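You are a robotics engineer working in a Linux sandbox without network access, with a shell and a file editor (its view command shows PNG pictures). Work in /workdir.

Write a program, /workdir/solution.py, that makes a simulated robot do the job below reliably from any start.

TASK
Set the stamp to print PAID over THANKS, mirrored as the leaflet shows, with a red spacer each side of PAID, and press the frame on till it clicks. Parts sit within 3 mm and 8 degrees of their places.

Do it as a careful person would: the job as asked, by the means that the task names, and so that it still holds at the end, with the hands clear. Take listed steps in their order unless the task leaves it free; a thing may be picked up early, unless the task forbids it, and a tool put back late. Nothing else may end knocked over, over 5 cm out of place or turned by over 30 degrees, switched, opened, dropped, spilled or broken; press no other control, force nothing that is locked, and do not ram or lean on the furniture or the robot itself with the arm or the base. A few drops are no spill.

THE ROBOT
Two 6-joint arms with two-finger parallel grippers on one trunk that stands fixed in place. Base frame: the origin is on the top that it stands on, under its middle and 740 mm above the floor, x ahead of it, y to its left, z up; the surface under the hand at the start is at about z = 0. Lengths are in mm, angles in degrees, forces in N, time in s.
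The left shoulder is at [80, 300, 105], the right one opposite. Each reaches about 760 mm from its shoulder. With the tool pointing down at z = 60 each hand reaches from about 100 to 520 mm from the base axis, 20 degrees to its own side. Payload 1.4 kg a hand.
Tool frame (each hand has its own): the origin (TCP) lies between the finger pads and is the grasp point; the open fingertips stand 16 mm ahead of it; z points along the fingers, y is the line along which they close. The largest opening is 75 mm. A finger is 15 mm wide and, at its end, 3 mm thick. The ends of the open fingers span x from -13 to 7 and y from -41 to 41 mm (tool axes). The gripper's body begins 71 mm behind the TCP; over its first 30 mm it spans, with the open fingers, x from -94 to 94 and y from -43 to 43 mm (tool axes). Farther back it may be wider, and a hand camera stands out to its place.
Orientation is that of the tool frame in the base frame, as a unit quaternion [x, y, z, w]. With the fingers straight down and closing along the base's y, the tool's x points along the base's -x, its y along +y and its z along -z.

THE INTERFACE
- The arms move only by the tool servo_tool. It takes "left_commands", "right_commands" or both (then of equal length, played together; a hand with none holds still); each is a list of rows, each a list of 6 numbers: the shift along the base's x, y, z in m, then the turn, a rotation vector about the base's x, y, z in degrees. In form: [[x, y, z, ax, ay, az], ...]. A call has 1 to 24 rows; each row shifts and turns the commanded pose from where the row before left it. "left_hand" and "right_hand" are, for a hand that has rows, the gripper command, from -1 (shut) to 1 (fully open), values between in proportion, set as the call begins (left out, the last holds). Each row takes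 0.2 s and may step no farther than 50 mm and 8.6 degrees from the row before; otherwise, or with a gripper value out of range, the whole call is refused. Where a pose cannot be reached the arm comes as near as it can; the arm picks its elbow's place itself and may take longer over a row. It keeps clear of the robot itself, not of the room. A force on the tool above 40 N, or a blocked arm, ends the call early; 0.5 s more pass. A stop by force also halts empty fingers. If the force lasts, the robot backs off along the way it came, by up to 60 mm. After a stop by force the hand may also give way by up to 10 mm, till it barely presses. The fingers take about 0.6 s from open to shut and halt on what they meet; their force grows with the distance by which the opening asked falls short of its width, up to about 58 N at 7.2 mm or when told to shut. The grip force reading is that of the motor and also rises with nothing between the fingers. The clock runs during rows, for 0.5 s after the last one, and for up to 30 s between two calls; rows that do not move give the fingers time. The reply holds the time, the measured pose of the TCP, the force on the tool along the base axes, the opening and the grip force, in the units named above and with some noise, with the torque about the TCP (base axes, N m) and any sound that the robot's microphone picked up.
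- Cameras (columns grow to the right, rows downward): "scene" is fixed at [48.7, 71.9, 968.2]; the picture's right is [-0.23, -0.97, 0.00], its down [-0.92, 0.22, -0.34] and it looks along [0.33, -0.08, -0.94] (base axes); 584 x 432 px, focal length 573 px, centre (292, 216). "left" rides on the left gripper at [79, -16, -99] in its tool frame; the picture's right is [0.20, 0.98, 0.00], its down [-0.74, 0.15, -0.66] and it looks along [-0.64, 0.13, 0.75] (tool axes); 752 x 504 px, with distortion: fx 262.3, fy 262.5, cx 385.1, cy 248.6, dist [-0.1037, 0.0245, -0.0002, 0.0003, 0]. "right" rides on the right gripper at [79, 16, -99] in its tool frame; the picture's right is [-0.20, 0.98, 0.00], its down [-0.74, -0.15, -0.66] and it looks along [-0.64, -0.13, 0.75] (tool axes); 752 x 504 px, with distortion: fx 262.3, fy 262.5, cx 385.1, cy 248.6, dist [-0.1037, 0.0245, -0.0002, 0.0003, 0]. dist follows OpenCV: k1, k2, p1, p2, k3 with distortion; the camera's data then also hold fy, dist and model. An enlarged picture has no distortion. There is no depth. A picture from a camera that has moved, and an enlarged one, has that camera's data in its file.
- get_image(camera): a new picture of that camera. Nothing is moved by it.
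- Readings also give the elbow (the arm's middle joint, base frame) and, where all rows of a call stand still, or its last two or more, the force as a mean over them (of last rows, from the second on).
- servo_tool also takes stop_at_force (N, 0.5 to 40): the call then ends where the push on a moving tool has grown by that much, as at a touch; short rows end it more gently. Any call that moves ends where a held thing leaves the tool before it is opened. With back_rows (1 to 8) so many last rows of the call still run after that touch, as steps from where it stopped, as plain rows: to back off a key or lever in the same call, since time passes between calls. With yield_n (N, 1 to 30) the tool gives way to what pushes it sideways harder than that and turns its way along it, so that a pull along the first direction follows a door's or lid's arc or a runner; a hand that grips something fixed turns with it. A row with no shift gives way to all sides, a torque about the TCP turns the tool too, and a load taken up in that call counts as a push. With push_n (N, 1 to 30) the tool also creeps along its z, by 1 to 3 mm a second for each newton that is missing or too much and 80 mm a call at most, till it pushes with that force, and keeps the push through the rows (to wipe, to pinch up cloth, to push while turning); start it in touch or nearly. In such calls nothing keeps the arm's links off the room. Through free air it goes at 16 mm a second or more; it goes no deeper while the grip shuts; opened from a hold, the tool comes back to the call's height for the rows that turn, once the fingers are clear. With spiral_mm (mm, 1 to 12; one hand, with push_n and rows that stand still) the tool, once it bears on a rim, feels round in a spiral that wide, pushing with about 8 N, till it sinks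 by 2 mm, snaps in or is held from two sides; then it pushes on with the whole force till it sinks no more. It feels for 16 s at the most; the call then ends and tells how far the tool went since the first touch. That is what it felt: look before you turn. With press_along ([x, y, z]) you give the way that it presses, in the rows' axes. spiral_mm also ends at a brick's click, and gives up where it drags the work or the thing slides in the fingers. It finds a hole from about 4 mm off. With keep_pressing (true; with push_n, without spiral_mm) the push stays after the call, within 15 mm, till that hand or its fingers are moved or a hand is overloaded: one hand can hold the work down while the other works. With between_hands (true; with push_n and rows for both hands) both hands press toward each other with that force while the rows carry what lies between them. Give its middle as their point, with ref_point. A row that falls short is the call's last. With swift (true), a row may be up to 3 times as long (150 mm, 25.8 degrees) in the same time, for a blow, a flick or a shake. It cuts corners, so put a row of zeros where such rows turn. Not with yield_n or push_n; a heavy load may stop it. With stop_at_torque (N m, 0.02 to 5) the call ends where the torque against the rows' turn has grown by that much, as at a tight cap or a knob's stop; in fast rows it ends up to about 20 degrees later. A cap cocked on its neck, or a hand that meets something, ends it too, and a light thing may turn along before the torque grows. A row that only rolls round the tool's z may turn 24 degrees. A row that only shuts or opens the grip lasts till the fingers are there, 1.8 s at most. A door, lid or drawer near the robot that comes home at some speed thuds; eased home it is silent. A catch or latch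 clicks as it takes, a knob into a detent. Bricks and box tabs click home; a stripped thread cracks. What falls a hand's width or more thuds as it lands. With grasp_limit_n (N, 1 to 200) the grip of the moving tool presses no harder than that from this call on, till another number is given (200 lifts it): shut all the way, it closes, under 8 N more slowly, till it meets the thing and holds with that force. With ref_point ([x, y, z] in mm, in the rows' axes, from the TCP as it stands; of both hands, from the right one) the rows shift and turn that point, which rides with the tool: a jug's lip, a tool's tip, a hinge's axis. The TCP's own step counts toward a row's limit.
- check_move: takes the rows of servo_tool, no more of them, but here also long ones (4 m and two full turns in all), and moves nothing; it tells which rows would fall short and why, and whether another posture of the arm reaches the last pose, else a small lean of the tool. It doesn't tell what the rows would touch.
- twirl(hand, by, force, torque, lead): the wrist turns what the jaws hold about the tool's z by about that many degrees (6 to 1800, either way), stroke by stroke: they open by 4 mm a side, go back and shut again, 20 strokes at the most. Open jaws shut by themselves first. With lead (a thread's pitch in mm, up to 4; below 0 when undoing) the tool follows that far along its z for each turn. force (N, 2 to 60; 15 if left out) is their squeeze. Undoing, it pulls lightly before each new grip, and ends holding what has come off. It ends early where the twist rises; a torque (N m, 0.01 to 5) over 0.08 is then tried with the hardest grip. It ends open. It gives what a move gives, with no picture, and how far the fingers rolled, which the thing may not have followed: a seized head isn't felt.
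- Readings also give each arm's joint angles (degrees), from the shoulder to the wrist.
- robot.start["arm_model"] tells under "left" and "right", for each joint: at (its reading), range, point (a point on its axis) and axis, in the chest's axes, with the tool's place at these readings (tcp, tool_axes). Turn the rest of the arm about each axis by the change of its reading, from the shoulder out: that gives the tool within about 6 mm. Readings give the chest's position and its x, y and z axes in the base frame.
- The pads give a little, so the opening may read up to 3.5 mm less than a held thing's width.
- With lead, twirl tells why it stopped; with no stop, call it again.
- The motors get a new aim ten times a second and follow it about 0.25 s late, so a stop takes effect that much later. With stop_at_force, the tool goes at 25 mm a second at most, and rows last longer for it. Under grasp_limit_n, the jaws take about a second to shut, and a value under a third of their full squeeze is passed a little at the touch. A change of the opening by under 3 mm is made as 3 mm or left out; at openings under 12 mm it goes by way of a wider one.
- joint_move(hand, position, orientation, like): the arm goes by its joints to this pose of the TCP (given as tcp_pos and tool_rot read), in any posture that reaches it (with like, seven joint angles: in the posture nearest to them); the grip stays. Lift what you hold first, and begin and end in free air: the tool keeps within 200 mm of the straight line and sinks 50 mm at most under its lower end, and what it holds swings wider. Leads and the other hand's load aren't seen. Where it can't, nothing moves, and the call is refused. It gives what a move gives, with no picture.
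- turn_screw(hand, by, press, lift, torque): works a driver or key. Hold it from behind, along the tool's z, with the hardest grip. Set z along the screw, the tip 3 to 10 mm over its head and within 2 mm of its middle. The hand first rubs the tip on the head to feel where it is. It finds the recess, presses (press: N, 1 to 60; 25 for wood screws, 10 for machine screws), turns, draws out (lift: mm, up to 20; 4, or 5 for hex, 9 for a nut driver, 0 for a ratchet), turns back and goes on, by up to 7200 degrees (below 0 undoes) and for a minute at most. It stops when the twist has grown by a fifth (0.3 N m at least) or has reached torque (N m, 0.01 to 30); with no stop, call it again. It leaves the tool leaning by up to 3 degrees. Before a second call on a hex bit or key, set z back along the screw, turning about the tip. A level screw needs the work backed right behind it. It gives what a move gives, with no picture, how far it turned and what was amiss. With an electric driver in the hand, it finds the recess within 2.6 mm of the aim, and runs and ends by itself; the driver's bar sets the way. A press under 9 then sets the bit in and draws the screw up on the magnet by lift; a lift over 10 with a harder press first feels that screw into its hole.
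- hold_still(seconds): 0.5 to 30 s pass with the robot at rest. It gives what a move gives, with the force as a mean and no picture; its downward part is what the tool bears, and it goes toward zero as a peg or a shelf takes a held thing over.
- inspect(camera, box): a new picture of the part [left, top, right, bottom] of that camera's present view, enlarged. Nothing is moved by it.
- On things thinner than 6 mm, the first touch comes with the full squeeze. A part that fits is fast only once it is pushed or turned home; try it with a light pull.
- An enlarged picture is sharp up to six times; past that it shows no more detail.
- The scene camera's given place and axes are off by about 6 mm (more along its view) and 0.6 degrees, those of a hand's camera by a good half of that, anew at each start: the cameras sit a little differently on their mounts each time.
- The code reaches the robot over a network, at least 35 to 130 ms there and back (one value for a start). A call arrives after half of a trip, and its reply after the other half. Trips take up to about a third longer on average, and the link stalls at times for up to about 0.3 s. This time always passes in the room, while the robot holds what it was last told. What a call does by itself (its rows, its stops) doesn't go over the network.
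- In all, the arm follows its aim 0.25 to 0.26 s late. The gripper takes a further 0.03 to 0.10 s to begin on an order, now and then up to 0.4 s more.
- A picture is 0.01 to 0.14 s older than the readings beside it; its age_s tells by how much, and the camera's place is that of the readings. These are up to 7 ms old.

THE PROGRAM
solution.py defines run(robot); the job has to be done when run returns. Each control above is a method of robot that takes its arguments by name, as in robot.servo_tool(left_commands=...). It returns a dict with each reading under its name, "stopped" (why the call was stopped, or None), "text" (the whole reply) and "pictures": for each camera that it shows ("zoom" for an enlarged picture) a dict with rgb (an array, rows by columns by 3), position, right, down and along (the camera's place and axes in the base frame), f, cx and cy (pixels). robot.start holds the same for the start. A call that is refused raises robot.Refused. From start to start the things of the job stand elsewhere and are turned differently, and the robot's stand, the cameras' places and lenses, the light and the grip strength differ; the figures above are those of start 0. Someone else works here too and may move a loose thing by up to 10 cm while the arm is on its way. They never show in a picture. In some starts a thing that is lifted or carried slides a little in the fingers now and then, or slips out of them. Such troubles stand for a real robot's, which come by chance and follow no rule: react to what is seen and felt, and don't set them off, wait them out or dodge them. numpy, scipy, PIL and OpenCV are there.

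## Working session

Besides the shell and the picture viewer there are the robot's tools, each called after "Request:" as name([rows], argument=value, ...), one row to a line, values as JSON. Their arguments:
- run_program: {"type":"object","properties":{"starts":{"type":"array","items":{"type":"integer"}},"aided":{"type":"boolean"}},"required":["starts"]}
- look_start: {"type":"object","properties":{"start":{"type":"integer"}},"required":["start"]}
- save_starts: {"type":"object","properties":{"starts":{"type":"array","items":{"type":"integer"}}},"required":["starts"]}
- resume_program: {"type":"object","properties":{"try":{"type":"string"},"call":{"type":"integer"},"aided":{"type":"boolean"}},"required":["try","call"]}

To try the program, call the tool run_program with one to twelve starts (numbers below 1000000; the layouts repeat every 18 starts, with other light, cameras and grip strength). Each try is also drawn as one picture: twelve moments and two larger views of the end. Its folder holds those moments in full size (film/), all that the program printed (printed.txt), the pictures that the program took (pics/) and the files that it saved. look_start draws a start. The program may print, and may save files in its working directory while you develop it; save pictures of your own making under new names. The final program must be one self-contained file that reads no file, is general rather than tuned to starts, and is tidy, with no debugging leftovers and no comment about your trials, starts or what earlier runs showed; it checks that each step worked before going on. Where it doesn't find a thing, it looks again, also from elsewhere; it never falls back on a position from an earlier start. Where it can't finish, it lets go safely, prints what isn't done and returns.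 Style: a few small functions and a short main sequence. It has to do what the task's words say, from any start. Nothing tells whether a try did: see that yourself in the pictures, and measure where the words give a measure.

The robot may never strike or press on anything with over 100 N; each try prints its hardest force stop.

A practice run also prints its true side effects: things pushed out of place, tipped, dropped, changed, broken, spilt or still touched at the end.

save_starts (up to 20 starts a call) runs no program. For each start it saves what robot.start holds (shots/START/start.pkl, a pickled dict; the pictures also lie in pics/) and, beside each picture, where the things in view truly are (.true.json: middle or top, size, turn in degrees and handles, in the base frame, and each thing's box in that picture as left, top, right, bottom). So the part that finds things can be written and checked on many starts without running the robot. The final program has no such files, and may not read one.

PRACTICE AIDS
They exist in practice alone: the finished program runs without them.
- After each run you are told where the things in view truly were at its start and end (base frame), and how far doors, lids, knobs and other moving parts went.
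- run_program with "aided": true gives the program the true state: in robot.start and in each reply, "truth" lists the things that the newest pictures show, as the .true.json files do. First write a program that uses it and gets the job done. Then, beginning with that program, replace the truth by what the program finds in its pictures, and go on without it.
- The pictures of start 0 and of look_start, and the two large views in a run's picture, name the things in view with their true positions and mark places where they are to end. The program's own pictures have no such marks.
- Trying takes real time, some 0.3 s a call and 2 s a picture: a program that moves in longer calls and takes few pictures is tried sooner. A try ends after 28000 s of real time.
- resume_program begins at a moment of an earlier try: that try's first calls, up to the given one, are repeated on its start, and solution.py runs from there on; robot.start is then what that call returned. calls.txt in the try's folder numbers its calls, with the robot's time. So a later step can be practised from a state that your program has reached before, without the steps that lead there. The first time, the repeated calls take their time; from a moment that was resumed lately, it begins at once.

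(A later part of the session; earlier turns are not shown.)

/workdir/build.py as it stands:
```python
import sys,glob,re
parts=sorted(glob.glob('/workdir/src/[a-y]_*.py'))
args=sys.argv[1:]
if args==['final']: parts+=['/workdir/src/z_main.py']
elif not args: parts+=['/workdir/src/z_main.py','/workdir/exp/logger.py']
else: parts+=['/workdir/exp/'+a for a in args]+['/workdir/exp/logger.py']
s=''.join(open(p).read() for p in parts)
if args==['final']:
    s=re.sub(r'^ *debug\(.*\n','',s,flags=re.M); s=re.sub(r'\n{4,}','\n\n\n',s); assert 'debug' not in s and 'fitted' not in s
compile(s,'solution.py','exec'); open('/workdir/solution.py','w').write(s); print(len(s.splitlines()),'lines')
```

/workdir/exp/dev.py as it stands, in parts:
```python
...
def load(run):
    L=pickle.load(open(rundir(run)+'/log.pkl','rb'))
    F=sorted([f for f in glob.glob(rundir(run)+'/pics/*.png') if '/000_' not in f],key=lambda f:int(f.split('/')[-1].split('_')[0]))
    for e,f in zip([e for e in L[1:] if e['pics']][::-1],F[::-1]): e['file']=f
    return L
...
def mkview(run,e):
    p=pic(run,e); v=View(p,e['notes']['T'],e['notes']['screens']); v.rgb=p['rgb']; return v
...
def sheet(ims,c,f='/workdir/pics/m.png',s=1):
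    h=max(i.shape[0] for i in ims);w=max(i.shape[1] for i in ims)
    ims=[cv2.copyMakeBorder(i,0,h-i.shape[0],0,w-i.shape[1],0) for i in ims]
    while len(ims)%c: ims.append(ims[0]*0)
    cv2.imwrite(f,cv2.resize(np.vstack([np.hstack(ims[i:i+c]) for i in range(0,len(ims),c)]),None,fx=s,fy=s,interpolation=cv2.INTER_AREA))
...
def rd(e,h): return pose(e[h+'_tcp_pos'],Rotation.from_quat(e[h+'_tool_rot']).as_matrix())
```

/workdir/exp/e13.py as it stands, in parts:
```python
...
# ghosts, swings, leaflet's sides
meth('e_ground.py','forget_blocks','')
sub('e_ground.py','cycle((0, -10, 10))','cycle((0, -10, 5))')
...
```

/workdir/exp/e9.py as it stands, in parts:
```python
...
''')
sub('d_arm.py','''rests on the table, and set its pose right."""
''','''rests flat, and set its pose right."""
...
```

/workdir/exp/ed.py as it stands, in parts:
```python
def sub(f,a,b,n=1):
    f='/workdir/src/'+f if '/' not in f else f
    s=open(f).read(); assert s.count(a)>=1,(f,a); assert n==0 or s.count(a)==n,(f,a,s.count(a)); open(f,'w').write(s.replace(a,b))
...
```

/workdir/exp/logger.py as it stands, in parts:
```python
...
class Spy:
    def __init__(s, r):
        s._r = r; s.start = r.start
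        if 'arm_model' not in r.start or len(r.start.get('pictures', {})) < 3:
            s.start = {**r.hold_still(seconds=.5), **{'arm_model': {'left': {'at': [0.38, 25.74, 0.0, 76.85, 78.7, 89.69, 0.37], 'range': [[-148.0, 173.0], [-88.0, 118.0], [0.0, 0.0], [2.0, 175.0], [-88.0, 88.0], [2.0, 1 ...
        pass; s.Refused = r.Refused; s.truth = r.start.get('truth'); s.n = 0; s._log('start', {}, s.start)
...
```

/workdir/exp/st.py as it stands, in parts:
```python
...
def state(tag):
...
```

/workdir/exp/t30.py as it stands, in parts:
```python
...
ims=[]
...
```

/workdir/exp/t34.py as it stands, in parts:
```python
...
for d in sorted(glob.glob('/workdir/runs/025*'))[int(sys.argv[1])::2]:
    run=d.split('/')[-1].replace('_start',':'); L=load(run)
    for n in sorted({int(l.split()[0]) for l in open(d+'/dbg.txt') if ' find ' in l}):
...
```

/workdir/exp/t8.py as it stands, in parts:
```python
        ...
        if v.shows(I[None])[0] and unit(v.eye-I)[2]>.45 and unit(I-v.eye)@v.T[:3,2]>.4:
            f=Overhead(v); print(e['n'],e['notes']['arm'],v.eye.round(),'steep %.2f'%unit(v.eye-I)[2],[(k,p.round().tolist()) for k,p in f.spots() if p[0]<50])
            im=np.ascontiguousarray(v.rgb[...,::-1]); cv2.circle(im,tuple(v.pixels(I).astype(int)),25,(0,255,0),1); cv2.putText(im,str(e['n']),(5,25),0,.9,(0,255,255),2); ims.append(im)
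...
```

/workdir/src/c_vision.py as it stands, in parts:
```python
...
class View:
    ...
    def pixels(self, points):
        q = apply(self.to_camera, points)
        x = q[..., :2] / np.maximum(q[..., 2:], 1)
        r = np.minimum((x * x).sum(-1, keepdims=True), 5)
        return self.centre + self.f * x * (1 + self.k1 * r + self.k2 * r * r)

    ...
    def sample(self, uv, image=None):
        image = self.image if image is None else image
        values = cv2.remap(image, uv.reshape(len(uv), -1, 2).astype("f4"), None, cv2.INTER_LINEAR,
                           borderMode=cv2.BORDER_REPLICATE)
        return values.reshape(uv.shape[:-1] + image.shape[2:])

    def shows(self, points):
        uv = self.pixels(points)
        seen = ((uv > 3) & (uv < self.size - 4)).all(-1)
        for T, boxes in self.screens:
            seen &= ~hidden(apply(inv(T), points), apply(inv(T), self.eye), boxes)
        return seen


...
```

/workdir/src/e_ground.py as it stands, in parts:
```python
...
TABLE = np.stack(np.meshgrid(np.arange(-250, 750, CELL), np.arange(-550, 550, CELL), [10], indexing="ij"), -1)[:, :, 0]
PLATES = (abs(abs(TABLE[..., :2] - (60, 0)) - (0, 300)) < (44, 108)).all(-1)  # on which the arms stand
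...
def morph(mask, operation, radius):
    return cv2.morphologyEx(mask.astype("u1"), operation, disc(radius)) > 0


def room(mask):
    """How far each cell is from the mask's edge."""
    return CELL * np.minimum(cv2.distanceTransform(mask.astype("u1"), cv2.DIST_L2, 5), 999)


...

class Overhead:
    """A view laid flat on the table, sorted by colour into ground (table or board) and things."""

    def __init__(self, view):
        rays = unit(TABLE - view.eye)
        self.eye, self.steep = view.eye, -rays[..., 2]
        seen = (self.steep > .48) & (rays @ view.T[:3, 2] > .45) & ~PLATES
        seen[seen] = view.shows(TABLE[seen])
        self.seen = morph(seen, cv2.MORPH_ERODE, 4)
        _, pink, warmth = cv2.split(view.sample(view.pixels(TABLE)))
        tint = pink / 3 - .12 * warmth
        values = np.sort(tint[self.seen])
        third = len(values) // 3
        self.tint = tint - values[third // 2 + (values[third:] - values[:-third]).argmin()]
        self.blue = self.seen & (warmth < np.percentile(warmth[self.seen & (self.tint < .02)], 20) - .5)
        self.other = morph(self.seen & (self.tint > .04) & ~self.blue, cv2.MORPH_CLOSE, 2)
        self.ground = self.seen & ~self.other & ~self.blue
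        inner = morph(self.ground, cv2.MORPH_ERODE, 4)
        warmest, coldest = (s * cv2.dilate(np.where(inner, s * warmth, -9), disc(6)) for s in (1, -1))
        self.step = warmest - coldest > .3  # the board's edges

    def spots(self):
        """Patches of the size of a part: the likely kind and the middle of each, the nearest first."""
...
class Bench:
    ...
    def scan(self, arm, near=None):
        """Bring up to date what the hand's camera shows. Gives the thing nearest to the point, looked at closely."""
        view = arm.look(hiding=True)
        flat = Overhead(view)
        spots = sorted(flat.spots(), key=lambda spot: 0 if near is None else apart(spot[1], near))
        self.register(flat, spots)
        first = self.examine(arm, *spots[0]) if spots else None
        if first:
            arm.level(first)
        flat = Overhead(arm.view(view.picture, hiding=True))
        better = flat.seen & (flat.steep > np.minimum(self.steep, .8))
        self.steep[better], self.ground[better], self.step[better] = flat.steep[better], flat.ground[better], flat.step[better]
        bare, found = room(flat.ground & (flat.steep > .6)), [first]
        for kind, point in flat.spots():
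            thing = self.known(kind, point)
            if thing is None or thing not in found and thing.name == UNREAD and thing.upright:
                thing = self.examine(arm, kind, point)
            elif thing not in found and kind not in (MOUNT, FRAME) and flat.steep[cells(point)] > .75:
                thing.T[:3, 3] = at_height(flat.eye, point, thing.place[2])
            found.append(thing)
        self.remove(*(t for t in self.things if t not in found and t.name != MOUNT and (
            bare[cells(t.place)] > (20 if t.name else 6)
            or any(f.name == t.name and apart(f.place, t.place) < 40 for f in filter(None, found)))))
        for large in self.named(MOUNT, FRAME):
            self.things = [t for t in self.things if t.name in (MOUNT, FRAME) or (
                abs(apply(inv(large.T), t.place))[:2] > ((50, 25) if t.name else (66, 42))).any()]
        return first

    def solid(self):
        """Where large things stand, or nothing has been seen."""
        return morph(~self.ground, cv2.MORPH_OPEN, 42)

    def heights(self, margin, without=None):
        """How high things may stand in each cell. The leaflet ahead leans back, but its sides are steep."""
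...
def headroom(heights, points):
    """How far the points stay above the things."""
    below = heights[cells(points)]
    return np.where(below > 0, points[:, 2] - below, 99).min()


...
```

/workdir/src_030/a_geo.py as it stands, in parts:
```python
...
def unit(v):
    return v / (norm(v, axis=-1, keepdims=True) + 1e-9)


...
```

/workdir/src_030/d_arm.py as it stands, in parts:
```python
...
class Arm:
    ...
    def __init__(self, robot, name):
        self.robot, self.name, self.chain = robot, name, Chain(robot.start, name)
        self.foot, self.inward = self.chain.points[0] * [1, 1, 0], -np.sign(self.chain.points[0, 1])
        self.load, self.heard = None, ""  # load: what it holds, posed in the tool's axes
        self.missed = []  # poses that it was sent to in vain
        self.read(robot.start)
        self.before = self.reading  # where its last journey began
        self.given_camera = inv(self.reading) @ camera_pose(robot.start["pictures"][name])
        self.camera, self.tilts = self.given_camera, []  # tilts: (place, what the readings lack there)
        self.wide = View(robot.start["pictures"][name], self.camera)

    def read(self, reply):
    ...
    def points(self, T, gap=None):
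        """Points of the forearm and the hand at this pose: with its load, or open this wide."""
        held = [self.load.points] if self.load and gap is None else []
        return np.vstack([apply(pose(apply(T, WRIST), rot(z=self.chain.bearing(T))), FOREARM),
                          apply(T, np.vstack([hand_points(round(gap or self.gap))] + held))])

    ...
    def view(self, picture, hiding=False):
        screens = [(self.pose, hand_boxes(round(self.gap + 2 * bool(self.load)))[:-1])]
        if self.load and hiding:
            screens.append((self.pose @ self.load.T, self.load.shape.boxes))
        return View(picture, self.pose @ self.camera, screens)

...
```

View /workdir/pics/s.png

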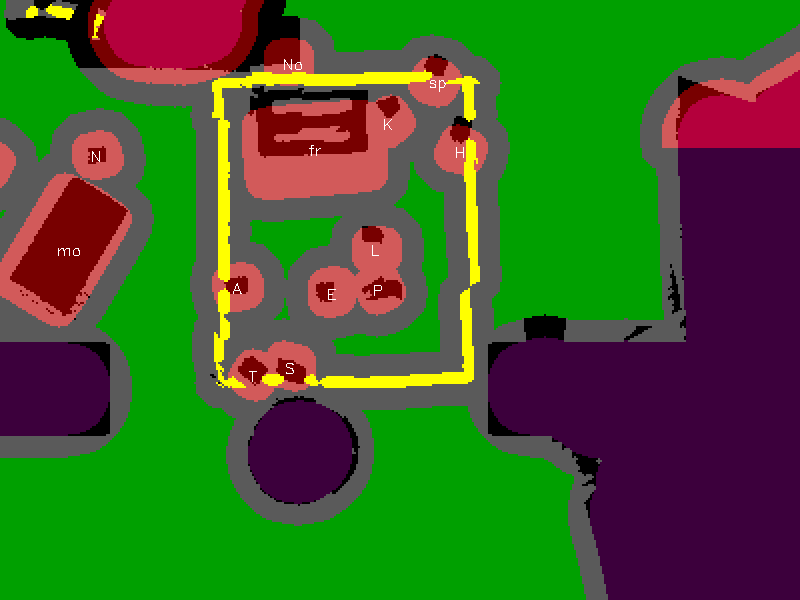

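```bash
cd /workdir/exp; cat > t55.py <<'E'
from dev import *
L=load('30:131'); ims=[]
box_=(abs(TABLE[...,0]-450)<50)&(abs(TABLE[...,1]-300)<100)
for e in L[:1186]:
    if e['kind']=='get_image' and e['notes']['arm']=='left':
        v=mkview('30:131',e); f=Overhead(v); m=f.seen&box_
        if m.sum()>600:
            g=f.ground[m].mean(); print(e['n'],v.eye.round(),m.sum(),'ground %.2f'%g,'steep %.2f'%f.steep[m].mean(),'tint %.3f'%np.median(f.tint[m]), end=' || ' )
            if g>.4 or len(ims)<2:
                im=np.ascontiguousarray(v.rgb[...,::-1]); 
                for p in v.pixels(TABLE[::3,::3][f.other[::3,::3]]): cv2.circle(im,tuple(p.astype(int)),1,(0,0,255),-1)
                cv2.putText(im,str(e['n']),(5,28),0,.9,(0,255,255),2); ims.append(im)
            print()
sheet(ims[:2]+ims[2:][-4:],3,s=.6)
E
python t55.py
```

```text
68 [278. 284. 211.] 3474 ground 0.00 steep 0.75 tint 0.098 || 
71 [236. 166. 212.] 4770 ground 0.02 steep 0.62 tint 0.091 || 
75 [149.  96. 211.] 793 ground 0.01 steep 0.53 tint 0.096 || 
91 [ 96. 237. 213.] 1948 ground 0.00 steep 0.51 tint 0.095 || 
95 [151. 285. 212.] 3992 ground 0.00 steep 0.55 tint 0.091 || 
101 [149. 241. 212.] 1692 ground 0.00 steep 0.55 tint 0.090 || 
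108 [168. 101. 209.] 1317 ground 0.01 steep 0.54 tint 0.095 || 
227 [147. 240. 213.] 1702 ground 0.00 steep 0.55 tint 0.091 || 
254 [223. 319. 214.] 3446 ground 0.01 steep 0.66 tint 0.091 || 
276 [226. 324. 212.] 3138 ground 0.02 steep 0.66 tint 0.087 || 
296 [238. 294. 213.] 2114 ground 0.02 steep 0.69 tint 0.092 || 
318 [239. 293. 213.] 3492 ground 0.00 steep 0.68 tint 0.097 || 
323 [199. 220. 211.] 2803 ground 0.00 steep 0.60 tint 0.091 || 
328 [145. 239. 214.] 1752 ground 0.00 steep 0.55 tint 0.092 || 
379 [278. 323. 213.] 3869 ground 0.02 steep 0.75 tint 0.091 || 
383 [258. 198. 210.] 3805 ground 0.00 steep 0.66 tint 0.095 || 
387 [182. 115. 213.] 2466 ground 0.01 steep 0.56 tint 0.095 || 
402 [106. 245. 211.] 1120 ground 0.00 steep 0.51 tint 0.084 || 
406 [152. 300. 211.] 2216 ground 0.00 steep 0.56 tint 0.082 || 
434 [256. 178. 212.] 4851 ground 0.00 steep 0.66 tint 0.093 || 
456 [256. 177. 214.] 4265 ground 0.01 steep 0.65 tint 0.093 || 
475 [259. 211. 214.] 4052 ground 0.00 steep 0.68 tint 0.096 || 
498 [258. 212. 214.] 3788 ground 0.00 steep 0.68 tint 0.096 || 
516 [167. 156. 211.] 3619 ground 0.00 steep 0.55 tint 0.093 || 
590 [271. 248. 211.] 3682 ground 0.00 steep 0.73 tint 0.098 || 
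594 [211. 136. 210.] 3951 ground 0.01 steep 0.58 tint 0.093 || 
614 [ 86. 232. 212.] 1943 ground 0.00 steep 0.51 tint 0.096 || 
618 [143. 268. 212.] 3450 ground 0.00 steep 0.55 tint 0.094 || 
624 [165. 161. 215.] 3953 ground 0.00 steep 0.55 tint 0.093 || 
670 [260. 242. 214.] 3569 ground 0.00 steep 0.71 tint 0.098 || 
688 [259. 179. 212.] 4851 ground 0.01 steep 0.66 tint 0.094 || 
711 [262. 178. 214.] 4305 ground 0.01 steep 0.66 tint 0.093 || 
749 [219. 117. 211.] 3154 ground 0.01 steep 0.59 tint 0.093 || 
770 [219. 149. 214.] 4594 ground 0.01 steep 0.60 tint 0.091 || 
807 [144. 241. 215.] 1824 ground 0.00 steep 0.55 tint 0.091 || 
814 [164. 155. 213.] 3654 ground 0.00 steep 0.55 tint 0.094 || 
836 [237. 210. 212.] 4008 ground 0.00 steep 0.65 tint 0.096 || 
878 [200. 150. 213.] 4420 ground 0.00 steep 0.58 tint 0.092 || 
901 [202. 148. 213.] 4329 ground 0.00 steep 0.58 tint 0.094 || 
922 [241. 146. 215.] 4756 ground 0.01 steep 0.62 tint 0.091 || 
994 [277. 284. 212.] 3463 ground 0.00 steep 0.75 tint 0.099 || 
999 [239. 165. 210.] 4761 ground 0.01 steep 0.62 tint 0.092 || 
1003 [148.  95. 211.] 703 ground 0.00 steep 0.53 tint 0.096 || 
1017 [100. 238. 212.] 1994 ground 0.00 steep 0.51 tint 0.095 || 
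1021 [148. 282. 212.] 3987 ground 0.00 steep 0.55 tint 0.089 || 
1027 [238. 152. 213.] 4800 ground 0.01 steep 0.62 tint 0.091 || 
1071 [290. 297. 217.] 4295 ground 0.73 steep 0.78 tint 0.003 || 
1074 [149. 243. 212.] 1774 ground 0.00 steep 0.55 tint 0.092 || 
1127 [277. 322. 212.] 3859 ground 0.02 steep 0.74 tint 0.092 || 
1132 [260. 199. 211.] 3834 ground 0.00 steep 0.67 tint 0.097 || 
1136 [183. 115. 212.] 2600 ground 0.00 steep 0.56 tint 0.097 || 
1153 [108. 246. 216.] 1351 ground 0.00 steep 0.52 tint 0.084 || 
1157 [151. 299. 210.] 2143 ground 0.00 steep 0.55 tint 0.083 || 
1163 [281. 257. 210.] 3734 ground 0.00 steep 0.75 tint 0.098 || 
1182 [285. 341. 214.] 4347 ground 0.01 steep 0.75 tint 0.090 || 
```

View /workdir/pics/m.png

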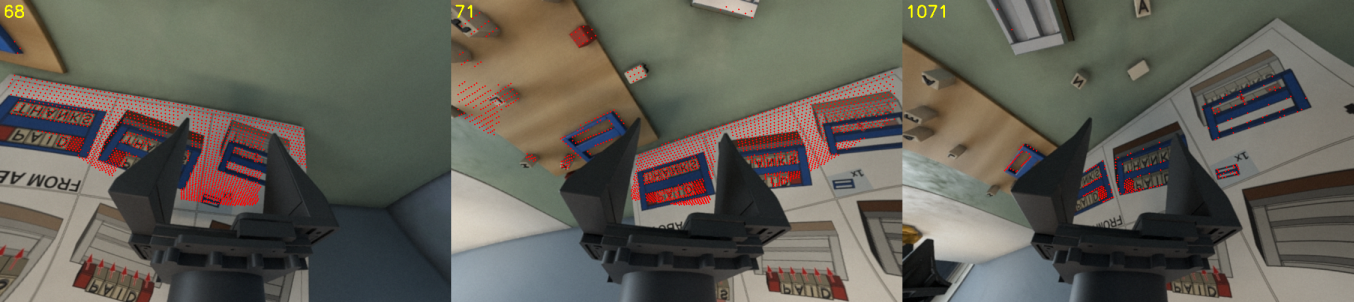

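```bash
cd /workdir/exp; cat > t56.py <<'E'
from dev import *
import sys
def refs(view):
    rays = unit(TABLE[::2,::2] - view.eye); steep=-rays[...,2]
    seen = (steep > .48) & (rays @ view.T[:3, 2] > .45) & ~PLATES[::2,::2]
    seen[seen] = view.shows(TABLE[::2,::2][seen]); seen=morph(seen,cv2.MORPH_ERODE,2)
    _, pink, warmth = cv2.split(view.sample(view.pixels(TABLE[::2,::2])))
    v=np.sort((pink / 3 - .12 * warmth)[seen]); out=[]
    for values in (v, v[v<np.percentile(v,15)+.06], v[v<np.percentile(v,15)+.05]):
        third=len(values)//3; out.append(values[third // 2 + (values[third:] - values[:-third]).argmin()])
    return out+[np.percentile(v,15),np.mean(v<out[1]+.04)]
for d in sorted(glob.glob('/workdir/runs/030_start*'))[int(sys.argv[1])::2]:
    run='30:'+d.split('start')[1]; L=load(run); R={'left':[],'right':[]}
    E=[e for e in L if e['kind']=='get_image' and 'file' in e and 'notes' in e][:110]
    for e in E: R[e['notes']['arm']].append([e['n']]+refs(mkview(run,e)))
    for a,r in R.items():
        r=np.array(r); m=np.median(r[:,1]); bad=r[(abs(r[:,1]-m)>.025)|(abs(r[:,2]-m)>.025)|(abs(r[:,1]-r[:,2])>.01)]
        print(run,a,len(r),'ref %.3f sd old %.4f new %.4f %.4f p15 %.3f..%.3f minground %.2f'%(m,r[:,1].std(),r[:,2].std(),r[:,3].std(),(r[:,4]-m).min(),(r[:,4]-m).max(),r[:,5].min()),[(int(b[0]),*(b[1:4]-m).round(3).tolist()) for b in bad][:5])
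E
(timeout 400 python t56.py 0 > /tmp/a0 2>&1 &  timeout 400 python t56.py 1 > /tmp/a1 2>&1; wait); cat /tmp/a0 /tmp/a1
```

```text
30:116 left 34 ref -0.123 sd old 0.0207 new 0.0030 0.0029 p15 -0.024..-0.002 minground 0.29 [(86, 0.12, -0.003, -0.003)]
30:116 right 27 ref -0.116 sd old 0.0240 new 0.0188 0.0189 p15 -0.091..-0.006 minground 0.26 [(64, 0.127, 0.004, 0.004), (1232, -0.002, -0.098, -0.099)]
30:119 left 47 ref -0.135 sd old 0.0405 new 0.0032 0.0031 p15 -0.012..0.015 minground 0.24 [(90, 0.145, 0.005, 0.005), (660, 0.145, 0.005, 0.005), (806, 0.143, 0.011, 0.011), (904, 0.144, 0.006, 0.006)]
30:119 right 50 ref -0.123 sd old 0.0225 new 0.0101 0.0101 p15 -0.015..0.005 minground 0.54 [(781, 0.149, 0.001, 0.001)]
30:122 left 35 ref -0.118 sd old 0.0236 new 0.0025 0.0024 p15 -0.017..0.008 minground 0.33 [(84, 0.142, 0.006, 0.006)]
30:122 right 29 ref -0.125 sd old 0.0079 new 0.0081 0.0080 p15 -0.014..0.004 minground 0.60 []
30:125 left 38 ref -0.103 sd old 0.0281 new 0.0024 0.0024 p15 -0.015..0.008 minground 0.24 [(88, 0.124, 0.005, 0.005), (444, 0.124, 0.002, 0.002)]
30:125 right 45 ref -0.109 sd old 0.0045 new 0.0047 0.0047 p15 -0.015..-0.000 minground 0.52 []
30:127 left 29 ref -0.137 sd old 0.0259 new 0.0032 0.0046 p15 -0.013..0.028 minground 0.19 [(104, 0.142, 0.008, 0.008)]
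30:127 right 35 ref -0.150 sd old 0.0245 new 0.0050 0.0051 p15 -0.014..0.003 minground 0.50 [(69, 0.145, 0.009, 0.007)]
30:131 left 66 ref -0.124 sd old 0.0125 new 0.0040 0.0046 p15 -0.013..0.005 minground 0.39 [(602, 0.016, -0.004, 0.017), (1071, 0.096, 0.005, 0.005)]
30:131 right 44 ref -0.115 sd old 0.0204 new 0.0027 0.0027 p15 -0.018..0.000 minground 0.38 [(362, 0.097, 0.001, 0.001), (1110, 0.097, 0.002, 0.002)]
30:118 left 25 ref -0.115 sd old 0.0267 new 0.0015 0.0015 p15 -0.017..0.002 minground 0.41 [(82, 0.136, 0.003, 0.003)]
30:118 right 33 ref -0.128 sd old 0.0046 new 0.0045 0.0045 p15 -0.019..0.003 minground 0.63 []
30:121 left 63 ref -0.084 sd old 0.0273 new 0.0015 0.0015 p15 -0.026..0.002 minground 0.30 [(87, 0.127, 0.001, 0.001), (1395, 0.128, 0.002, 0.002), (1600, 0.128, -0.0, -0.0)]
30:121 right 47 ref -0.106 sd old 0.0270 new 0.0041 0.0041 p15 -0.024..-0.002 minground 0.51 [(64, 0.133, 0.006, 0.006), (1576, 0.133, 0.005, 0.005)]
30:123 left 35 ref -0.093 sd old 0.0202 new 0.0037 0.0037 p15 -0.022..0.004 minground 0.32 [(86, 0.12, 0.006, 0.006)]
30:123 right 22 ref -0.099 sd old 0.0262 new 0.0033 0.0033 p15 -0.022..-0.002 minground 0.42 [(198, 0.126, -0.0, -0.0)]
30:126 left 27 ref -0.110 sd old 0.0255 new 0.0016 0.0017 p15 -0.015..0.002 minground 0.32 [(87, 0.134, 0.001, 0.002)]
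30:126 right 31 ref -0.105 sd old 0.0047 new 0.0043 0.0044 p15 -0.020..-0.003 minground 0.56 []
30:129 left 25 ref -0.129 sd old 0.0243 new 0.0031 0.0033 p15 -0.019..0.022 minground 0.19 [(88, 0.122, 0.009, 0.009)]
30:129 right 34 ref -0.139 sd old 0.0055 new 0.0057 0.0057 p15 -0.013..-0.003 minground 0.59 []
30:132 left 41 ref -0.139 sd old 0.0213 new 0.0038 0.0037 p15 -0.039..0.009 minground 0.26 [(94, 0.137, 0.007, 0.006)]
30:132 right 31 ref -0.140 sd old 0.0041 new 0.0041 0.0042 p15 -0.023..-0.002 minground 0.56 []
```

```bash
cd /workdir/exp; python - <<'E'
import re
s=open('t56.py').read()
s=s.replace("for values in (v, v[v<np.percentile(v,15)+.06], v[v<np.percentile(v,15)+.05]):","w=np.sort((pink / 3 - .12 * warmth)[seen&(warmth>np.median(warmth[seen])-.5)])\n    for values in (v, v[v<np.percentile(v,15)+.06], w[w<np.percentile(w,15)+.06]):")
s=s.replace("bad=r[(abs(r[:,1]-m)>.025)|(abs(r[:,2]-m)>.025)|(abs(r[:,1]-r[:,2])>.01)]","bad=r[(abs(r[:,3]-m)>.018)|(abs(r[:,2]-m)>.018)]").replace("'/workdir/runs/030_start*'","'/workdir/runs/0[23][09]_start*'").replace("run='30:'+d.split('start')[1]","run=d.split('/')[-1].replace('_start',':')").replace("[int(sys.argv[1])::2]","[-24:][int(sys.argv[1])::2]")
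s=s.replace("        print(run,a","        if len(bad): print(run,a")
open('t56.py','w').write(s)
E
(timeout 500 python t56.py 0 > /tmp/a0 2>&1 &  timeout 500 python t56.py 1 > /tmp/a1 2>&1; wait); cat /tmp/a0 /tmp/a1
```

```text
029:110 right 38 ref -0.112 sd old 0.0053 new 0.0054 0.0054 p15 -0.023..-0.004 minground 0.57 [(216, 0.02, 0.02, 0.02)]
029:113 left 74 ref -0.109 sd old 0.0050 new 0.0050 0.0051 p15 -0.019..0.009 minground 0.46 [(1145, 0.021, 0.021, 0.021)]
029:113 right 36 ref -0.113 sd old 0.0230 new 0.0062 0.0061 p15 -0.033..-0.001 minground 0.39 [(1092, -0.017, -0.019, -0.019)]
030:116 right 27 ref -0.116 sd old 0.0240 new 0.0188 0.0188 p15 -0.091..-0.006 minground 0.26 [(1232, -0.002, -0.098, -0.098)]
030:119 right 50 ref -0.123 sd old 0.0225 new 0.0101 0.0101 p15 -0.015..0.005 minground 0.54 [(56, 0.018, 0.018, 0.018), (571, 0.019, 0.019, 0.019), (617, 0.019, 0.018, 0.018), (625, 0.021, 0.021, 0.021), (870, 0.02, 0.018, 0.018)]
```

```bash
cd /workdir/exp; cat > t57.py <<'E'
from dev import *
ims=[]
for run,n in (('30:116',1232),('30:116',86),('30:116',64),('30:119',781)):
    v=mkview(run,load(run)[n]); im=np.ascontiguousarray(v.rgb[...,::-1]); f=Overhead(v)
    for p in v.pixels(TABLE[::4,::4][f.seen[::4,::4]]): cv2.circle(im,tuple(p.astype(int)),1,(0,255,255),-1)
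    cv2.putText(im,f'{run} {n}',(5,28),0,.9,(0,255,255),2); ims.append(im); print(f.seen.sum(), v.eye)
sheet(ims,2,s=.6)
E
python t57.py
```

```text
36426 [211.74 -82.77 214.9 ]
31260 [-55.86 207.9  213.77]
35106 [  30.26 -258.62  204.77]
34453 [  22.89 -263.82  208.38]
```

View /workdir/pics/m.png

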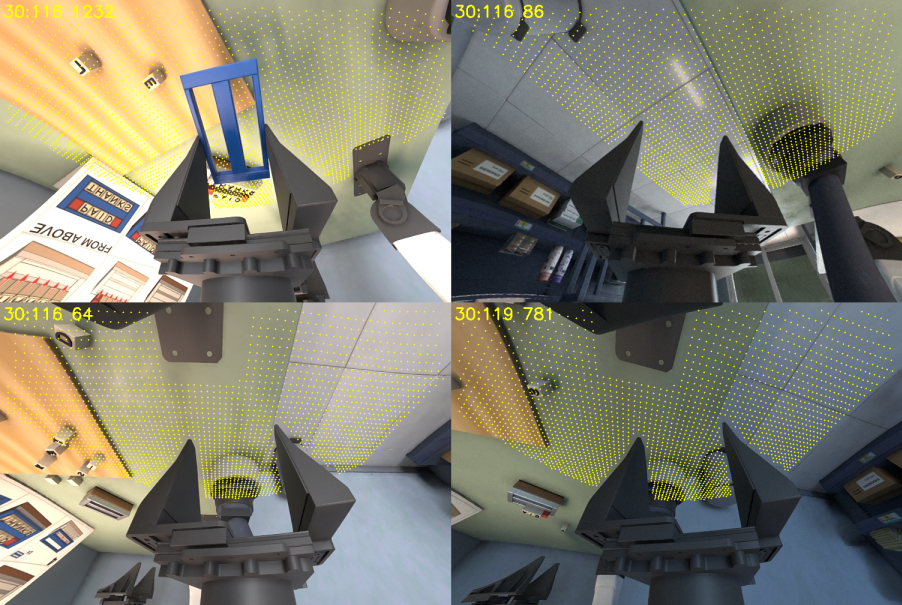

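```bash
cd /workdir/exp; cat > e15.py <<'E'
from ed import *
sub('e_ground.py','''class Overhead:
    """A view laid flat on the table, sorted by colour into ground (table or board) and things."""

    def __init__(self, view):
''','''def ground_tint(values, earlier):
    """The commonest of the lowest tints, unless that is unlike what this camera has shown before."""
    values = np.sort(values[values < np.percentile(values, 15) + .06])
    third = len(values) // 3
    earlier.append(values[third // 2 + (values[third:] - values[:-third]).argmin()])
    return earlier[-1] if abs(earlier[-1] - np.median(earlier)) < .03 else np.median(earlier)


class Overhead:
    """A view laid flat on the table, sorted by colour into ground (table or board) and things."""

    def __init__(self, view, tints):
''')
sub('e_ground.py','''        values = np.sort(tint[self.seen])
        third = len(values) // 3
        self.tint = tint - values[third // 2 + (values[third:] - values[:-third]).argmin()]
''','''        self.tint = tint - ground_tint(tint[self.seen], tints)
''')
sub('e_ground.py','flat = Overhead(view)','flat = Overhead(view, arm.tints)')
sub('e_ground.py','flat = Overhead(arm.view(view.picture, hiding=True))','flat = Overhead(arm.view(view.picture, hiding=True), arm.tints)')
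sub('d_arm.py','''        self.missed = []  # poses that it was sent to in vain
''','''        self.missed, self.tints = [], []  # poses that it was sent to in vain; the ground's tint in its pictures
''')
E
python e15.py; cat > t58.py <<'E'
from dev import *
ims=[]
for run,n in (('30:116',86),('30:116',64),('30:119',781),('30:131',1071),('30:131',362),('30:127',104),('30:121',87),('30:123',198),('30:116',1232)):
    L=load(run); e=L[n]; tints=[]
    for o in [o for o in L[:n] if o['kind']=='get_image' and 'file' in o and o.get('notes',{}).get('arm')==e['notes']['arm']][:5]: Overhead(mkview(run,o),tints)
    v=mkview(run,e); im=np.ascontiguousarray(v.rgb[...,::-1]); f=Overhead(v,tints)
    for p in v.pixels(TABLE[::2,::2][f.other[::2,::2]]): cv2.circle(im,tuple(p.astype(int)),1,(0,0,255),-1)
    for k,p in f.spots(): cv2.circle(im,tuple(v.pixels(p).astype(int)),22,(0,255,255),2)
    cv2.putText(im,f'{run} {n}',(5,28),0,.9,(0,255,255),2); ims.append(im); print(run,n,[(k[:3],p.round().tolist()) for k,p in f.spots()])
sheet(ims,3,s=.6)
E
python t58.py
```

```text
30:116 86 []
30:116 64 [('unr', [196.0, -235.0, 16.0])]
30:119 781 [('unr', [184.0, -155.0, 16.0])]
30:131 1071 [('unr', [331.0, 269.0, 16.0]), ('unr', [293.0, 203.0, 16.0])]
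30:131 362 []
30:127 104 []
30:121 87 []
30:123 198 [('unr', [36.0, -171.0, 16.0]), ('unr', [188.0, -53.0, 16.0]), ('unr', [165.0, -28.0, 16.0])]
30:116 1232 [('unr', [312.0, -80.0, 16.0]), ('unr', [376.0, -140.0, 16.0])]
```

View /workdir/pics/m.png

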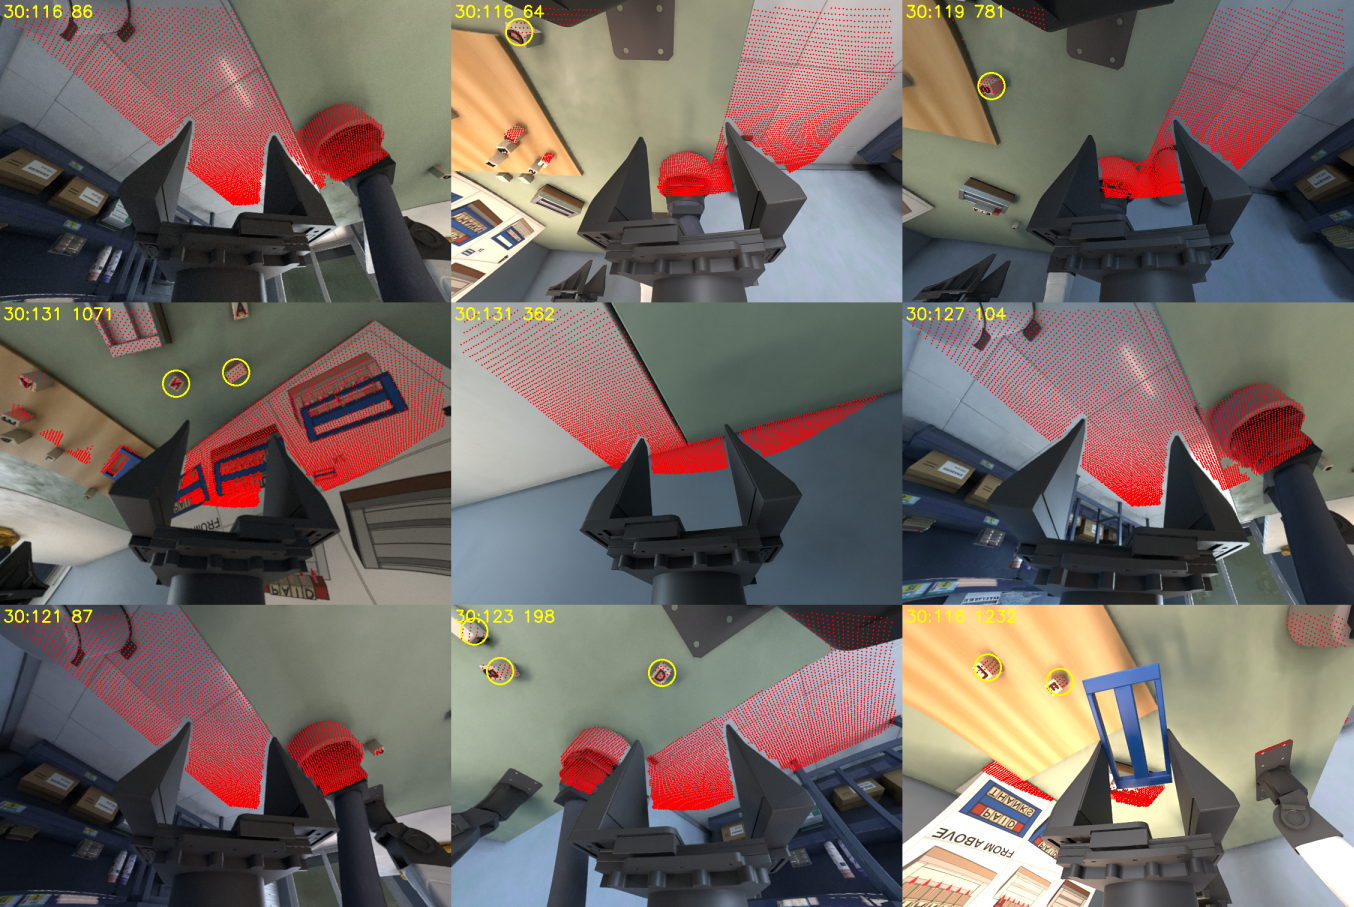

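```bash
cd /workdir/exp; cat > t59.py <<'E'
from st import *
for tag in ('29_113_769','29_113_1600','26_77_470','24_39_268','24_39_1373'):
    b,arms,s=state(tag); L=load(':'.join(tag.split('_')[:2])); b.things=[]
    new=b.heights(15); old=np.where(TABLE[..., 0] > 300, 2 * room(morph(b.solid(), cv2.MORPH_DILATE, 15)), 0)
    R=[]
    for e in L[1:]:
        if e['kind']=='servo_tool':
            a='left' if 'left_commands' in e['args'] else 'right'; T=rd(e,a); P=arms[a].points(T,30)
            R.append((e['n'],headroom(old,P),headroom(new,P),*T[:3,3]))
    R=np.array(R); w=R[(R[:,2]<R[:,1]-5)&(R[:,2]<15)]
    print(tag,len(R),'old<15:',(R[:,1]<15).sum(),'new<15:',(R[:,2]<15).sum(),'worse',len(w),w[::max(1,len(w)//6)].round().astype(int).tolist())
E
python t59.py
```

```text
29_113_769 1079 old<15: 28 new<15: 28 worse 0 []
29_113_1600 1079 old<15: 25 new<15: 25 worse 0 []
26_77_470 228 old<15: 3 new<15: 3 worse 0 []
24_39_268 779 old<15: 0 new<15: 0 worse 0 []
24_39_1373 779 old<15: 0 new<15: 0 worse 0 []
```

```bash
cd /workdir; python build.py; python -m pyflakes solution.py 2>/dev/null | head; python -c "import ast;ast.parse(open('solution.py').read())"; wc -l solution.py
```

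```text
1572 lines
1572 solution.py
```

Request:
run_program(starts=[119,121,132,131,149,143], aided=true)

```text
start 119: the program ran to its end; ended at 1483 s after 1530 calls; force stops 0; side effects: none; picture: runs/031_start119/film.png
truly, at the start (base frame, mm): stamp mount middle [296.0, 164.0, 18.0], turned 154.0 degrees; blank spacer middle [423.0, -8.0, 7.0], turned 7.0 degrees; letter p block middle [404.0, -192.0, 21.0], turned -45.0 degrees; letter a block middle [383.0, -235.0, 21.0], turned -3.0 degrees; letter i block middle [137.0, 8.0, 13.0], turned 22.0 degrees; letter d block middle [280.0, -112.0, 21.0], turned 78.0 degrees; blank spacer middle [376.0, -104.0, 19.0], turned 78.0 degrees; letter t block middle [200.0, -235.0, 7.0], turned -83.0 degrees; letter h block middle [340.0, -137.0, 21.0], turned -85.0 degrees; letter a block middle [356.0, -4.0, 8.0], turned -7.0 degrees; letter n block middle [398.0, -274.0, 21.0], turned 158.0 degrees; letter k block middle [489.0, -230.0, 21.0], turned 117.0 degrees; letter s block middle [190.0, -145.0, 13.0], turned 95.0 degrees; type frame middle [485.0, -150.0, 13.0], turned -90.0 degrees; letter l block middle [365.0, -178.0, 21.0], turned 176.0 degrees; type board middle [370.0, -150.0, 4.0], turned -90.0 degrees
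truly, at the end (base frame, mm): stamp mount middle [296.0, 164.0, 18.0], turned 154.0 degrees; blank spacer middle [333.0, 163.0, 37.0], turned 154.0 degrees; letter p block middle [321.0, 169.0, 39.0], turned -26.0 degrees; letter a block middle [308.0, 175.0, 39.0], turned -26.0 degrees; letter i block middle [295.0, 182.0, 39.0], turned 154.0 degrees; letter d block middle [283.0, 188.0, 39.0], turned -26.0 degrees; blank spacer middle [270.0, 194.0, 37.0], turned 154.0 degrees; letter t block middle [320.0, 135.0, 39.0], turned -26.0 degrees; letter h block middle [307.0, 142.0, 39.0], turned 154.0 degrees; letter a block middle [294.0, 148.0, 39.0], turned -26.0 degrees; letter n block middle [282.0, 154.0, 39.0], turned -26.0 degrees; letter k block middle [269.0, 160.0, 39.0], turned -26.0 degrees; letter s block middle [257.0, 166.0, 39.0], turned 154.0 degrees; type frame middle [296.0, 164.0, 40.0], turned 154.0 degrees; letter l block middle [365.0, -180.0, 21.0], turned 176.0 degrees; letter e block middle [309.0, -125.0, 21.0], turned -91.0 degrees
Done: the blocks are in and the frame has clicked.
calls 1531 cpu 271

start 121: the program ran to its end; ended at 1516 s after 1539 calls; force stops 0; side effects: none; picture: runs/031_start121/film.png
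truly, at the start (base frame, mm): stamp mount middle [311.0, 120.0, 18.0], turned 174.0 degrees; blank spacer middle [443.0, -1.0, 19.0], turned -18.0 degrees; letter p block middle [343.0, -69.0, 21.0], turned -153.0 degrees; letter a block middle [457.0, -67.0, 21.0], turned -154.0 degrees; letter i block middle [259.0, -251.0, 8.0], turned 30.0 degrees; letter d block middle [283.0, -249.0, 13.0], turned 141.0 degrees; blank spacer middle [329.0, -110.0, 19.0], turned -106.0 degrees; letter t block middle [201.0, -59.0, 7.0], turned -102.0 degrees; letter h block middle [332.0, -235.0, 13.0], turned 79.0 degrees; letter a block middle [413.0, -89.0, 21.0], turned -180.0 degrees; letter n block middle [365.0, -184.0, 21.0], turned -174.0 degrees; letter k block middle [416.0, -199.0, 21.0], turned -17.0 degrees; letter s block middle [80.0, -50.0, 13.0], turned -88.0 degrees; type frame middle [500.0, -179.0, 13.0], turned 11.0 degrees; letter l block middle [365.0, -128.0, 21.0], turned 176.0 degrees; type board middle [370.0, -100.0, 4.0], turned -90.0 degrees
truly, at the end (base frame, mm): stamp mount middle [310.0, 120.0, 18.0], turned 174.0 degrees; blank spacer middle [277.0, 139.0, 37.0], turned 174.0 degrees; letter p block middle [332.0, 133.0, 39.0], turned -6.0 degrees; letter a block middle [315.0, 104.0, 39.0], turned -6.0 degrees; letter i block middle [304.0, 136.0, 39.0], turned 174.0 degrees; letter d block middle [291.0, 138.0, 39.0], turned -6.0 degrees; blank spacer middle [346.0, 131.0, 37.0], turned 174.0 degrees; letter t block middle [343.0, 101.0, 39.0], turned -6.0 degrees; letter h block middle [329.0, 102.0, 39.0], turned 174.0 degrees; letter a block middle [318.0, 134.0, 39.0], turned -6.0 degrees; letter n block middle [301.0, 105.0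, 39.0], turned -6.0 degrees; letter k block middle [287.0, 107.0, 39.0], turned -6.0 degrees; letter s block middle [273.0, 108.0, 39.0], turned 174.0 degrees; type frame middle [310.0, 120.0, 40.0], turned 173.0 degrees; letter l block middle [365.0, -128.0, 21.0], turned 176.0 degrees; type board middle [370.0, -100.0, 4.0], turned -90.0 degrees
Done: the blocks are in and the frame has clicked.
calls 1540 cpu 252

start 132: the program ran to its end; ended at 1786 s after 1693 calls; force stops 0; side effects: none; picture: runs/031_start132/film.png
truly, at the start (base frame, mm): stamp mount middle [261.0, 198.0, 18.0], turned -49.0 degrees; blank spacer middle [386.0, -22.0, 19.0], turned 51.0 degrees; letter p block middle [367.0, 19.0, 21.0], turned 16.0 degrees; letter a block middle [497.0, -46.0, 21.0], turned 105.0 degrees; letter i block middle [109.0, -91.0, 13.0], turned -63.0 degrees; letter d block middle [223.0, -167.0, 21.0], turned 114.0 degrees; blank spacer middle [401.0, -148.0, 19.0], turned 32.0 degrees; letter t block middle [197.0, 9.0, 7.0], turned 107.0 degrees; letter h block middle [328.0, 48.0, 7.0], turned -103.0 degrees; letter a block middle [409.0, -192.0, 21.0], turned 104.0 degrees; letter n block middle [315.0, -23.0, 21.0], turned 44.0 degrees; letter k block middle [372.0, -188.0, 21.0], turned -144.0 degrees; letter s block middle [163.0, -205.0, 13.0], turned 34.0 degrees; type frame middle [491.0, -127.0, 13.0], turned 93.0 degrees; stamp leaflet middle [538.0, 256.0, 133.0], turned -93.0 degrees; letter l block middle [365.0, -128.0, 21.0], turned 176.0 degrees
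truly, at the end (base frame, mm): stamp mount middle [261.0, 198.0, 18.0], turned -49.0 degrees; blank spacer middle [249.0, 236.0, 37.0], turned 131.0 degrees; letter p block middle [286.0, 194.0, 39.0], turned -49.0 degrees; letter a block middle [254.0, 184.0, 39.0], turned -49.0 degrees; letter i block middle [268.0, 215.0, 39.0], turned -49.0 degrees; letter d block middle [259.0, 225.0, 39.0], turned -49.0 degrees; blank spacer middle [295.0, 183.0, 37.0], turned 131.0 degrees; letter t block middle [272.0, 162.0, 39.0], turned -49.0 degrees; letter h block middle [263.0, 173.0, 39.0], turned 131.0 degrees; letter a block middle [277.0, 204.0, 39.0], turned -49.0 degrees; letter n block middle [245.0, 194.0, 39.0], turned 131.0 degrees; letter k block middle [235.0, 205.0, 39.0], turned -49.0 degrees; letter s block middle [226.0, 215.0, 39.0], turned 131.0 degrees; type frame middle [261.0, 198.0, 40.0], turned 131.0 degrees; letter l block middle [365.0, -128.0, 21.0], turned 176.0 degrees; stamp leaflet middle [538.0, 256.0, 133.0], turned -93.0 degrees
Done: the blocks are in and the frame has clicked.
calls 1694 cpu 337

start 131: the program ran to its end; ended at 1256 s after 1265 calls; force stops 0; side effects: none; picture: runs/031_start131/film.png
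truly, at the start (base frame, mm): stamp mount middle [199.0, 235.0, 18.0], turned -32.0 degrees; blank spacer middle [380.0, -137.0, 11.0], turned 153.0 degrees; letter p block middle [162.0, -77.0, 21.0], turned 118.0 degrees; letter a block middle [197.0, -197.0, 8.0], turned -8.0 degrees; letter i block middle [-87.0, 45.0, 13.0], turned 82.0 degrees; letter d block middle [73.0, -58.0, 21.0], turned -21.0 degrees; blank spacer middle [209.0, 69.0, 19.0], turned -177.0 degrees; letter t block middle [87.0, 51.0, 21.0], turned 56.0 degrees; letter h block middle [309.0, -164.0, 21.0], turned 159.0 degrees; letter a block middle [168.0, 68.0, 21.0], turned -175.0 degrees; letter n block middle [266.0, 98.0, 8.0], turned 0.0 degrees; letter k block middle [340.0, -95.0, 21.0], turned 35.0 degrees; letter s block middle [85.0, 16.0, 21.0], turned -13.0 degrees; type frame middle [327.0, -14.0, 13.0], turned 92.0 degrees; stamp leaflet middle [482.0, 212.0, 133.0], turned -90.0 degrees; letter l block middle [215.0, -78.0, 21.0], turned 176.0 degrees
truly, at the end (base frame, mm): stamp mount middle [199.0, 235.0, 18.0], turned -32.0 degrees; blank spacer middle [236.0, 230.0, 37.0], turned -32.0 degrees; letter p block middle [224.0, 238.0, 39.0], turned -32.0 degrees; letter a block middle [196.0, 219.0, 39.0], turned -32.0 degrees; letter i block middle [200.0, 252.0, 39.0], turned -32.0 degrees; letter d block middle [188.0, 260.0, 39.0], turned -32.0 degrees; blank spacer middle [177.0, 267.0, 37.0], turned 148.0 degrees; letter t block middle [220.0, 204.0, 39.0], turned -32.0 degrees; letter h block middle [208.0, 211.0, 39.0], turned -32.0 degrees; letter a block middle [213.0, 245.0, 39.0], turned -32.0 degrees; letter n block middle [184.0, 226.0, 39.0],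 turned 148.0 degrees; letter k block middle [172.0, 234.0, 39.0], turned -32.0 degrees; letter s block middle [160.0, 241.0, 39.0], turned -32.0 degrees; type frame middle [199.0, 235.0, 40.0], turned 148.0 degrees; stamp leaflet middle [482.0, 212.0, 133.0], turned -90.0 degrees; letter l block middle [212.0, -78.0, 21.0], turned 175.0 degrees
Done: the blocks are in and the frame has clicked.
calls 1266 cpu 232

start 149: the program ran to its end; ended at 1446 s after 1407 calls; force stops 0; side effects: none; picture: runs/031_start149/film.png
truly, at the start (base frame, mm): stamp mount middle [199.0, 235.0, 18.0], turned -32.0 degrees; blank spacer middle [380.0, -137.0, 11.0], turned 153.0 degrees; letter p block middle [162.0, -77.0, 21.0], turned 118.0 degrees; letter a block middle [197.0, -197.0, 8.0], turned -8.0 degrees; letter i block middle [-87.0, 45.0, 13.0], turned 82.0 degrees; letter d block middle [73.0, -58.0, 21.0], turned -21.0 degrees; blank spacer middle [209.0, 69.0, 19.0], turned -177.0 degrees; letter t block middle [87.0, 51.0, 21.0], turned 56.0 degrees; letter h block middle [309.0, -164.0, 21.0], turned 159.0 degrees; letter a block middle [168.0, 68.0, 21.0], turned -175.0 degrees; letter n block middle [266.0, 98.0, 8.0], turned 0.0 degrees; letter k block middle [340.0, -95.0, 21.0], turned 35.0 degrees; letter s block middle [85.0, 16.0, 21.0], turned -13.0 degrees; type frame middle [327.0, -14.0, 13.0], turned 92.0 degrees; stamp leaflet middle [482.0, 212.0, 133.0], turned -90.0 degrees; letter l block middle [215.0, -78.0, 21.0], turned 176.0 degrees
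truly, at the end (base frame, mm): stamp mount middle [199.0, 235.0, 18.0], turned -32.0 degrees; blank spacer middle [236.0, 230.0, 37.0], turned 148.0 degrees; letter p block middle [224.0, 238.0, 39.0], turned -32.0 degrees; letter a block middle [196.0, 219.0, 39.0], turned -32.0 degrees; letter i block middle [200.0, 253.0, 39.0], turned 148.0 degrees; letter d block middle [188.0, 260.0, 39.0], turned -32.0 degrees; blank spacer middle [176.0, 267.0, 37.0], turned 148.0 degrees; letter t block middle [220.0, 204.0, 39.0], turned -32.0 degrees; letter h block middle [208.0, 212.0, 39.0], turned -32.0 degrees; letter a block middle [212.0, 245.0, 39.0], turned -32.0 degrees; letter n block middle [184.0, 226.0, 39.0], turned 148.0 degrees; letter k block middle [172.0, 234.0, 39.0], turned -32.0 degrees; letter s block middle [160.0, 241.0, 39.0], turned -32.0 degrees; type frame middle [199.0, 235.0, 40.0], turned -32.0 degrees; stamp leaflet middle [482.0, 212.0, 133.0], turned -90.0 degrees; letter l block middle [217.0, -78.0, 21.0], turned 175.0 degrees
Done: the blocks are in and the frame has clicked.
calls 1408 cpu 249

start 143: the program ran to its end; ended at 2079 s after 1954 calls; force stops 1, the hardest at 40 N; side effects: none; picture: runs/031_start143/film.png
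truly, at the start (base frame, mm): stamp mount middle [348.0, 37.0, 18.0], turned 5.0 degrees; blank spacer middle [396.0, -309.0, 19.0], turned 48.0 degrees; letter p block middle [433.0, -121.0, 21.0], turned -135.0 degrees; letter a block middle [497.0, -107.0, 21.0], turned 54.0 degrees; letter i block middle [285.0, -135.0, 21.0], turned -45.0 degrees; letter d block middle [120.0, -172.0, 13.0], turned 105.0 degrees; blank spacer middle [340.0, -54.0, 7.0], turned 7.0 degrees; letter h block middle [453.0, -76.0, 21.0], turned 106.0 degrees; letter a block middle [511.0, -324.0, 21.0], turned -22.0 degrees; letter n block middle [365.0, -98.0, 21.0], turned 53.0 degrees; letter k block middle [452.0, -344.0, 7.0], turned 22.0 degrees; letter s block middle [224.0, -86.0, 21.0], turned 119.0 degrees; type frame middle [513.0, -224.0, 13.0], turned 65.0 degrees; letter l block middle [365.0, -228.0, 21.0], turned 176.0 degrees; type board middle [370.0, -200.0, 4.0], turned -90.0 degrees; letter e block middle [310.0, -172.0, 21.0], turned -91.0 degrees
truly, at the end (base frame, mm): stamp mount middle [348.0, 37.0, 18.0], turned 5.0 degrees; blank spacer middle [311.0, 50.0, 37.0], turned -176.0 degrees; letter p block middle [367.0, 54.0, 39.0], turned 5.0 degrees; letter a block middle [353.0, 53.0, 39.0], turned 4.0 degrees; letter i block middle [339.0, 52.0, 39.0], turned 4.0 degrees; letter d block middle [325.0, 51.0, 39.0], turned 4.0 degrees; blank spacer middle [381.0, 56.0, 37.0], turned 5.0 degrees; letter t block middle [383.0, 25.0, 39.0], turned 4.0 degrees; letter h block middle [369.0, 24.0, 39.0], turned -176.0 degrees; letter a block middle [355.0, 22.0, 39.0], turned 4.0 degrees; letter n block middle [341.0, 21.0, 39.0], turned -176.0 degrees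; letter k block middle [327.0, 20.0, 39.0], turned 4.0 degrees; letter s block middle [313.0, 19.0, 39.0], turned -175.0 degrees; type frame middle [348.0, 37.0, 40.0], turned -176.0 degrees; letter l block middle [365.0, -228.0, 21.0], turned 176.0 degrees; letter e block middle [310.0, -172.0, 21.0], turned -91.0 degrees
Done: the blocks are in and the frame has clicked.
calls 1955 cpu 476
```

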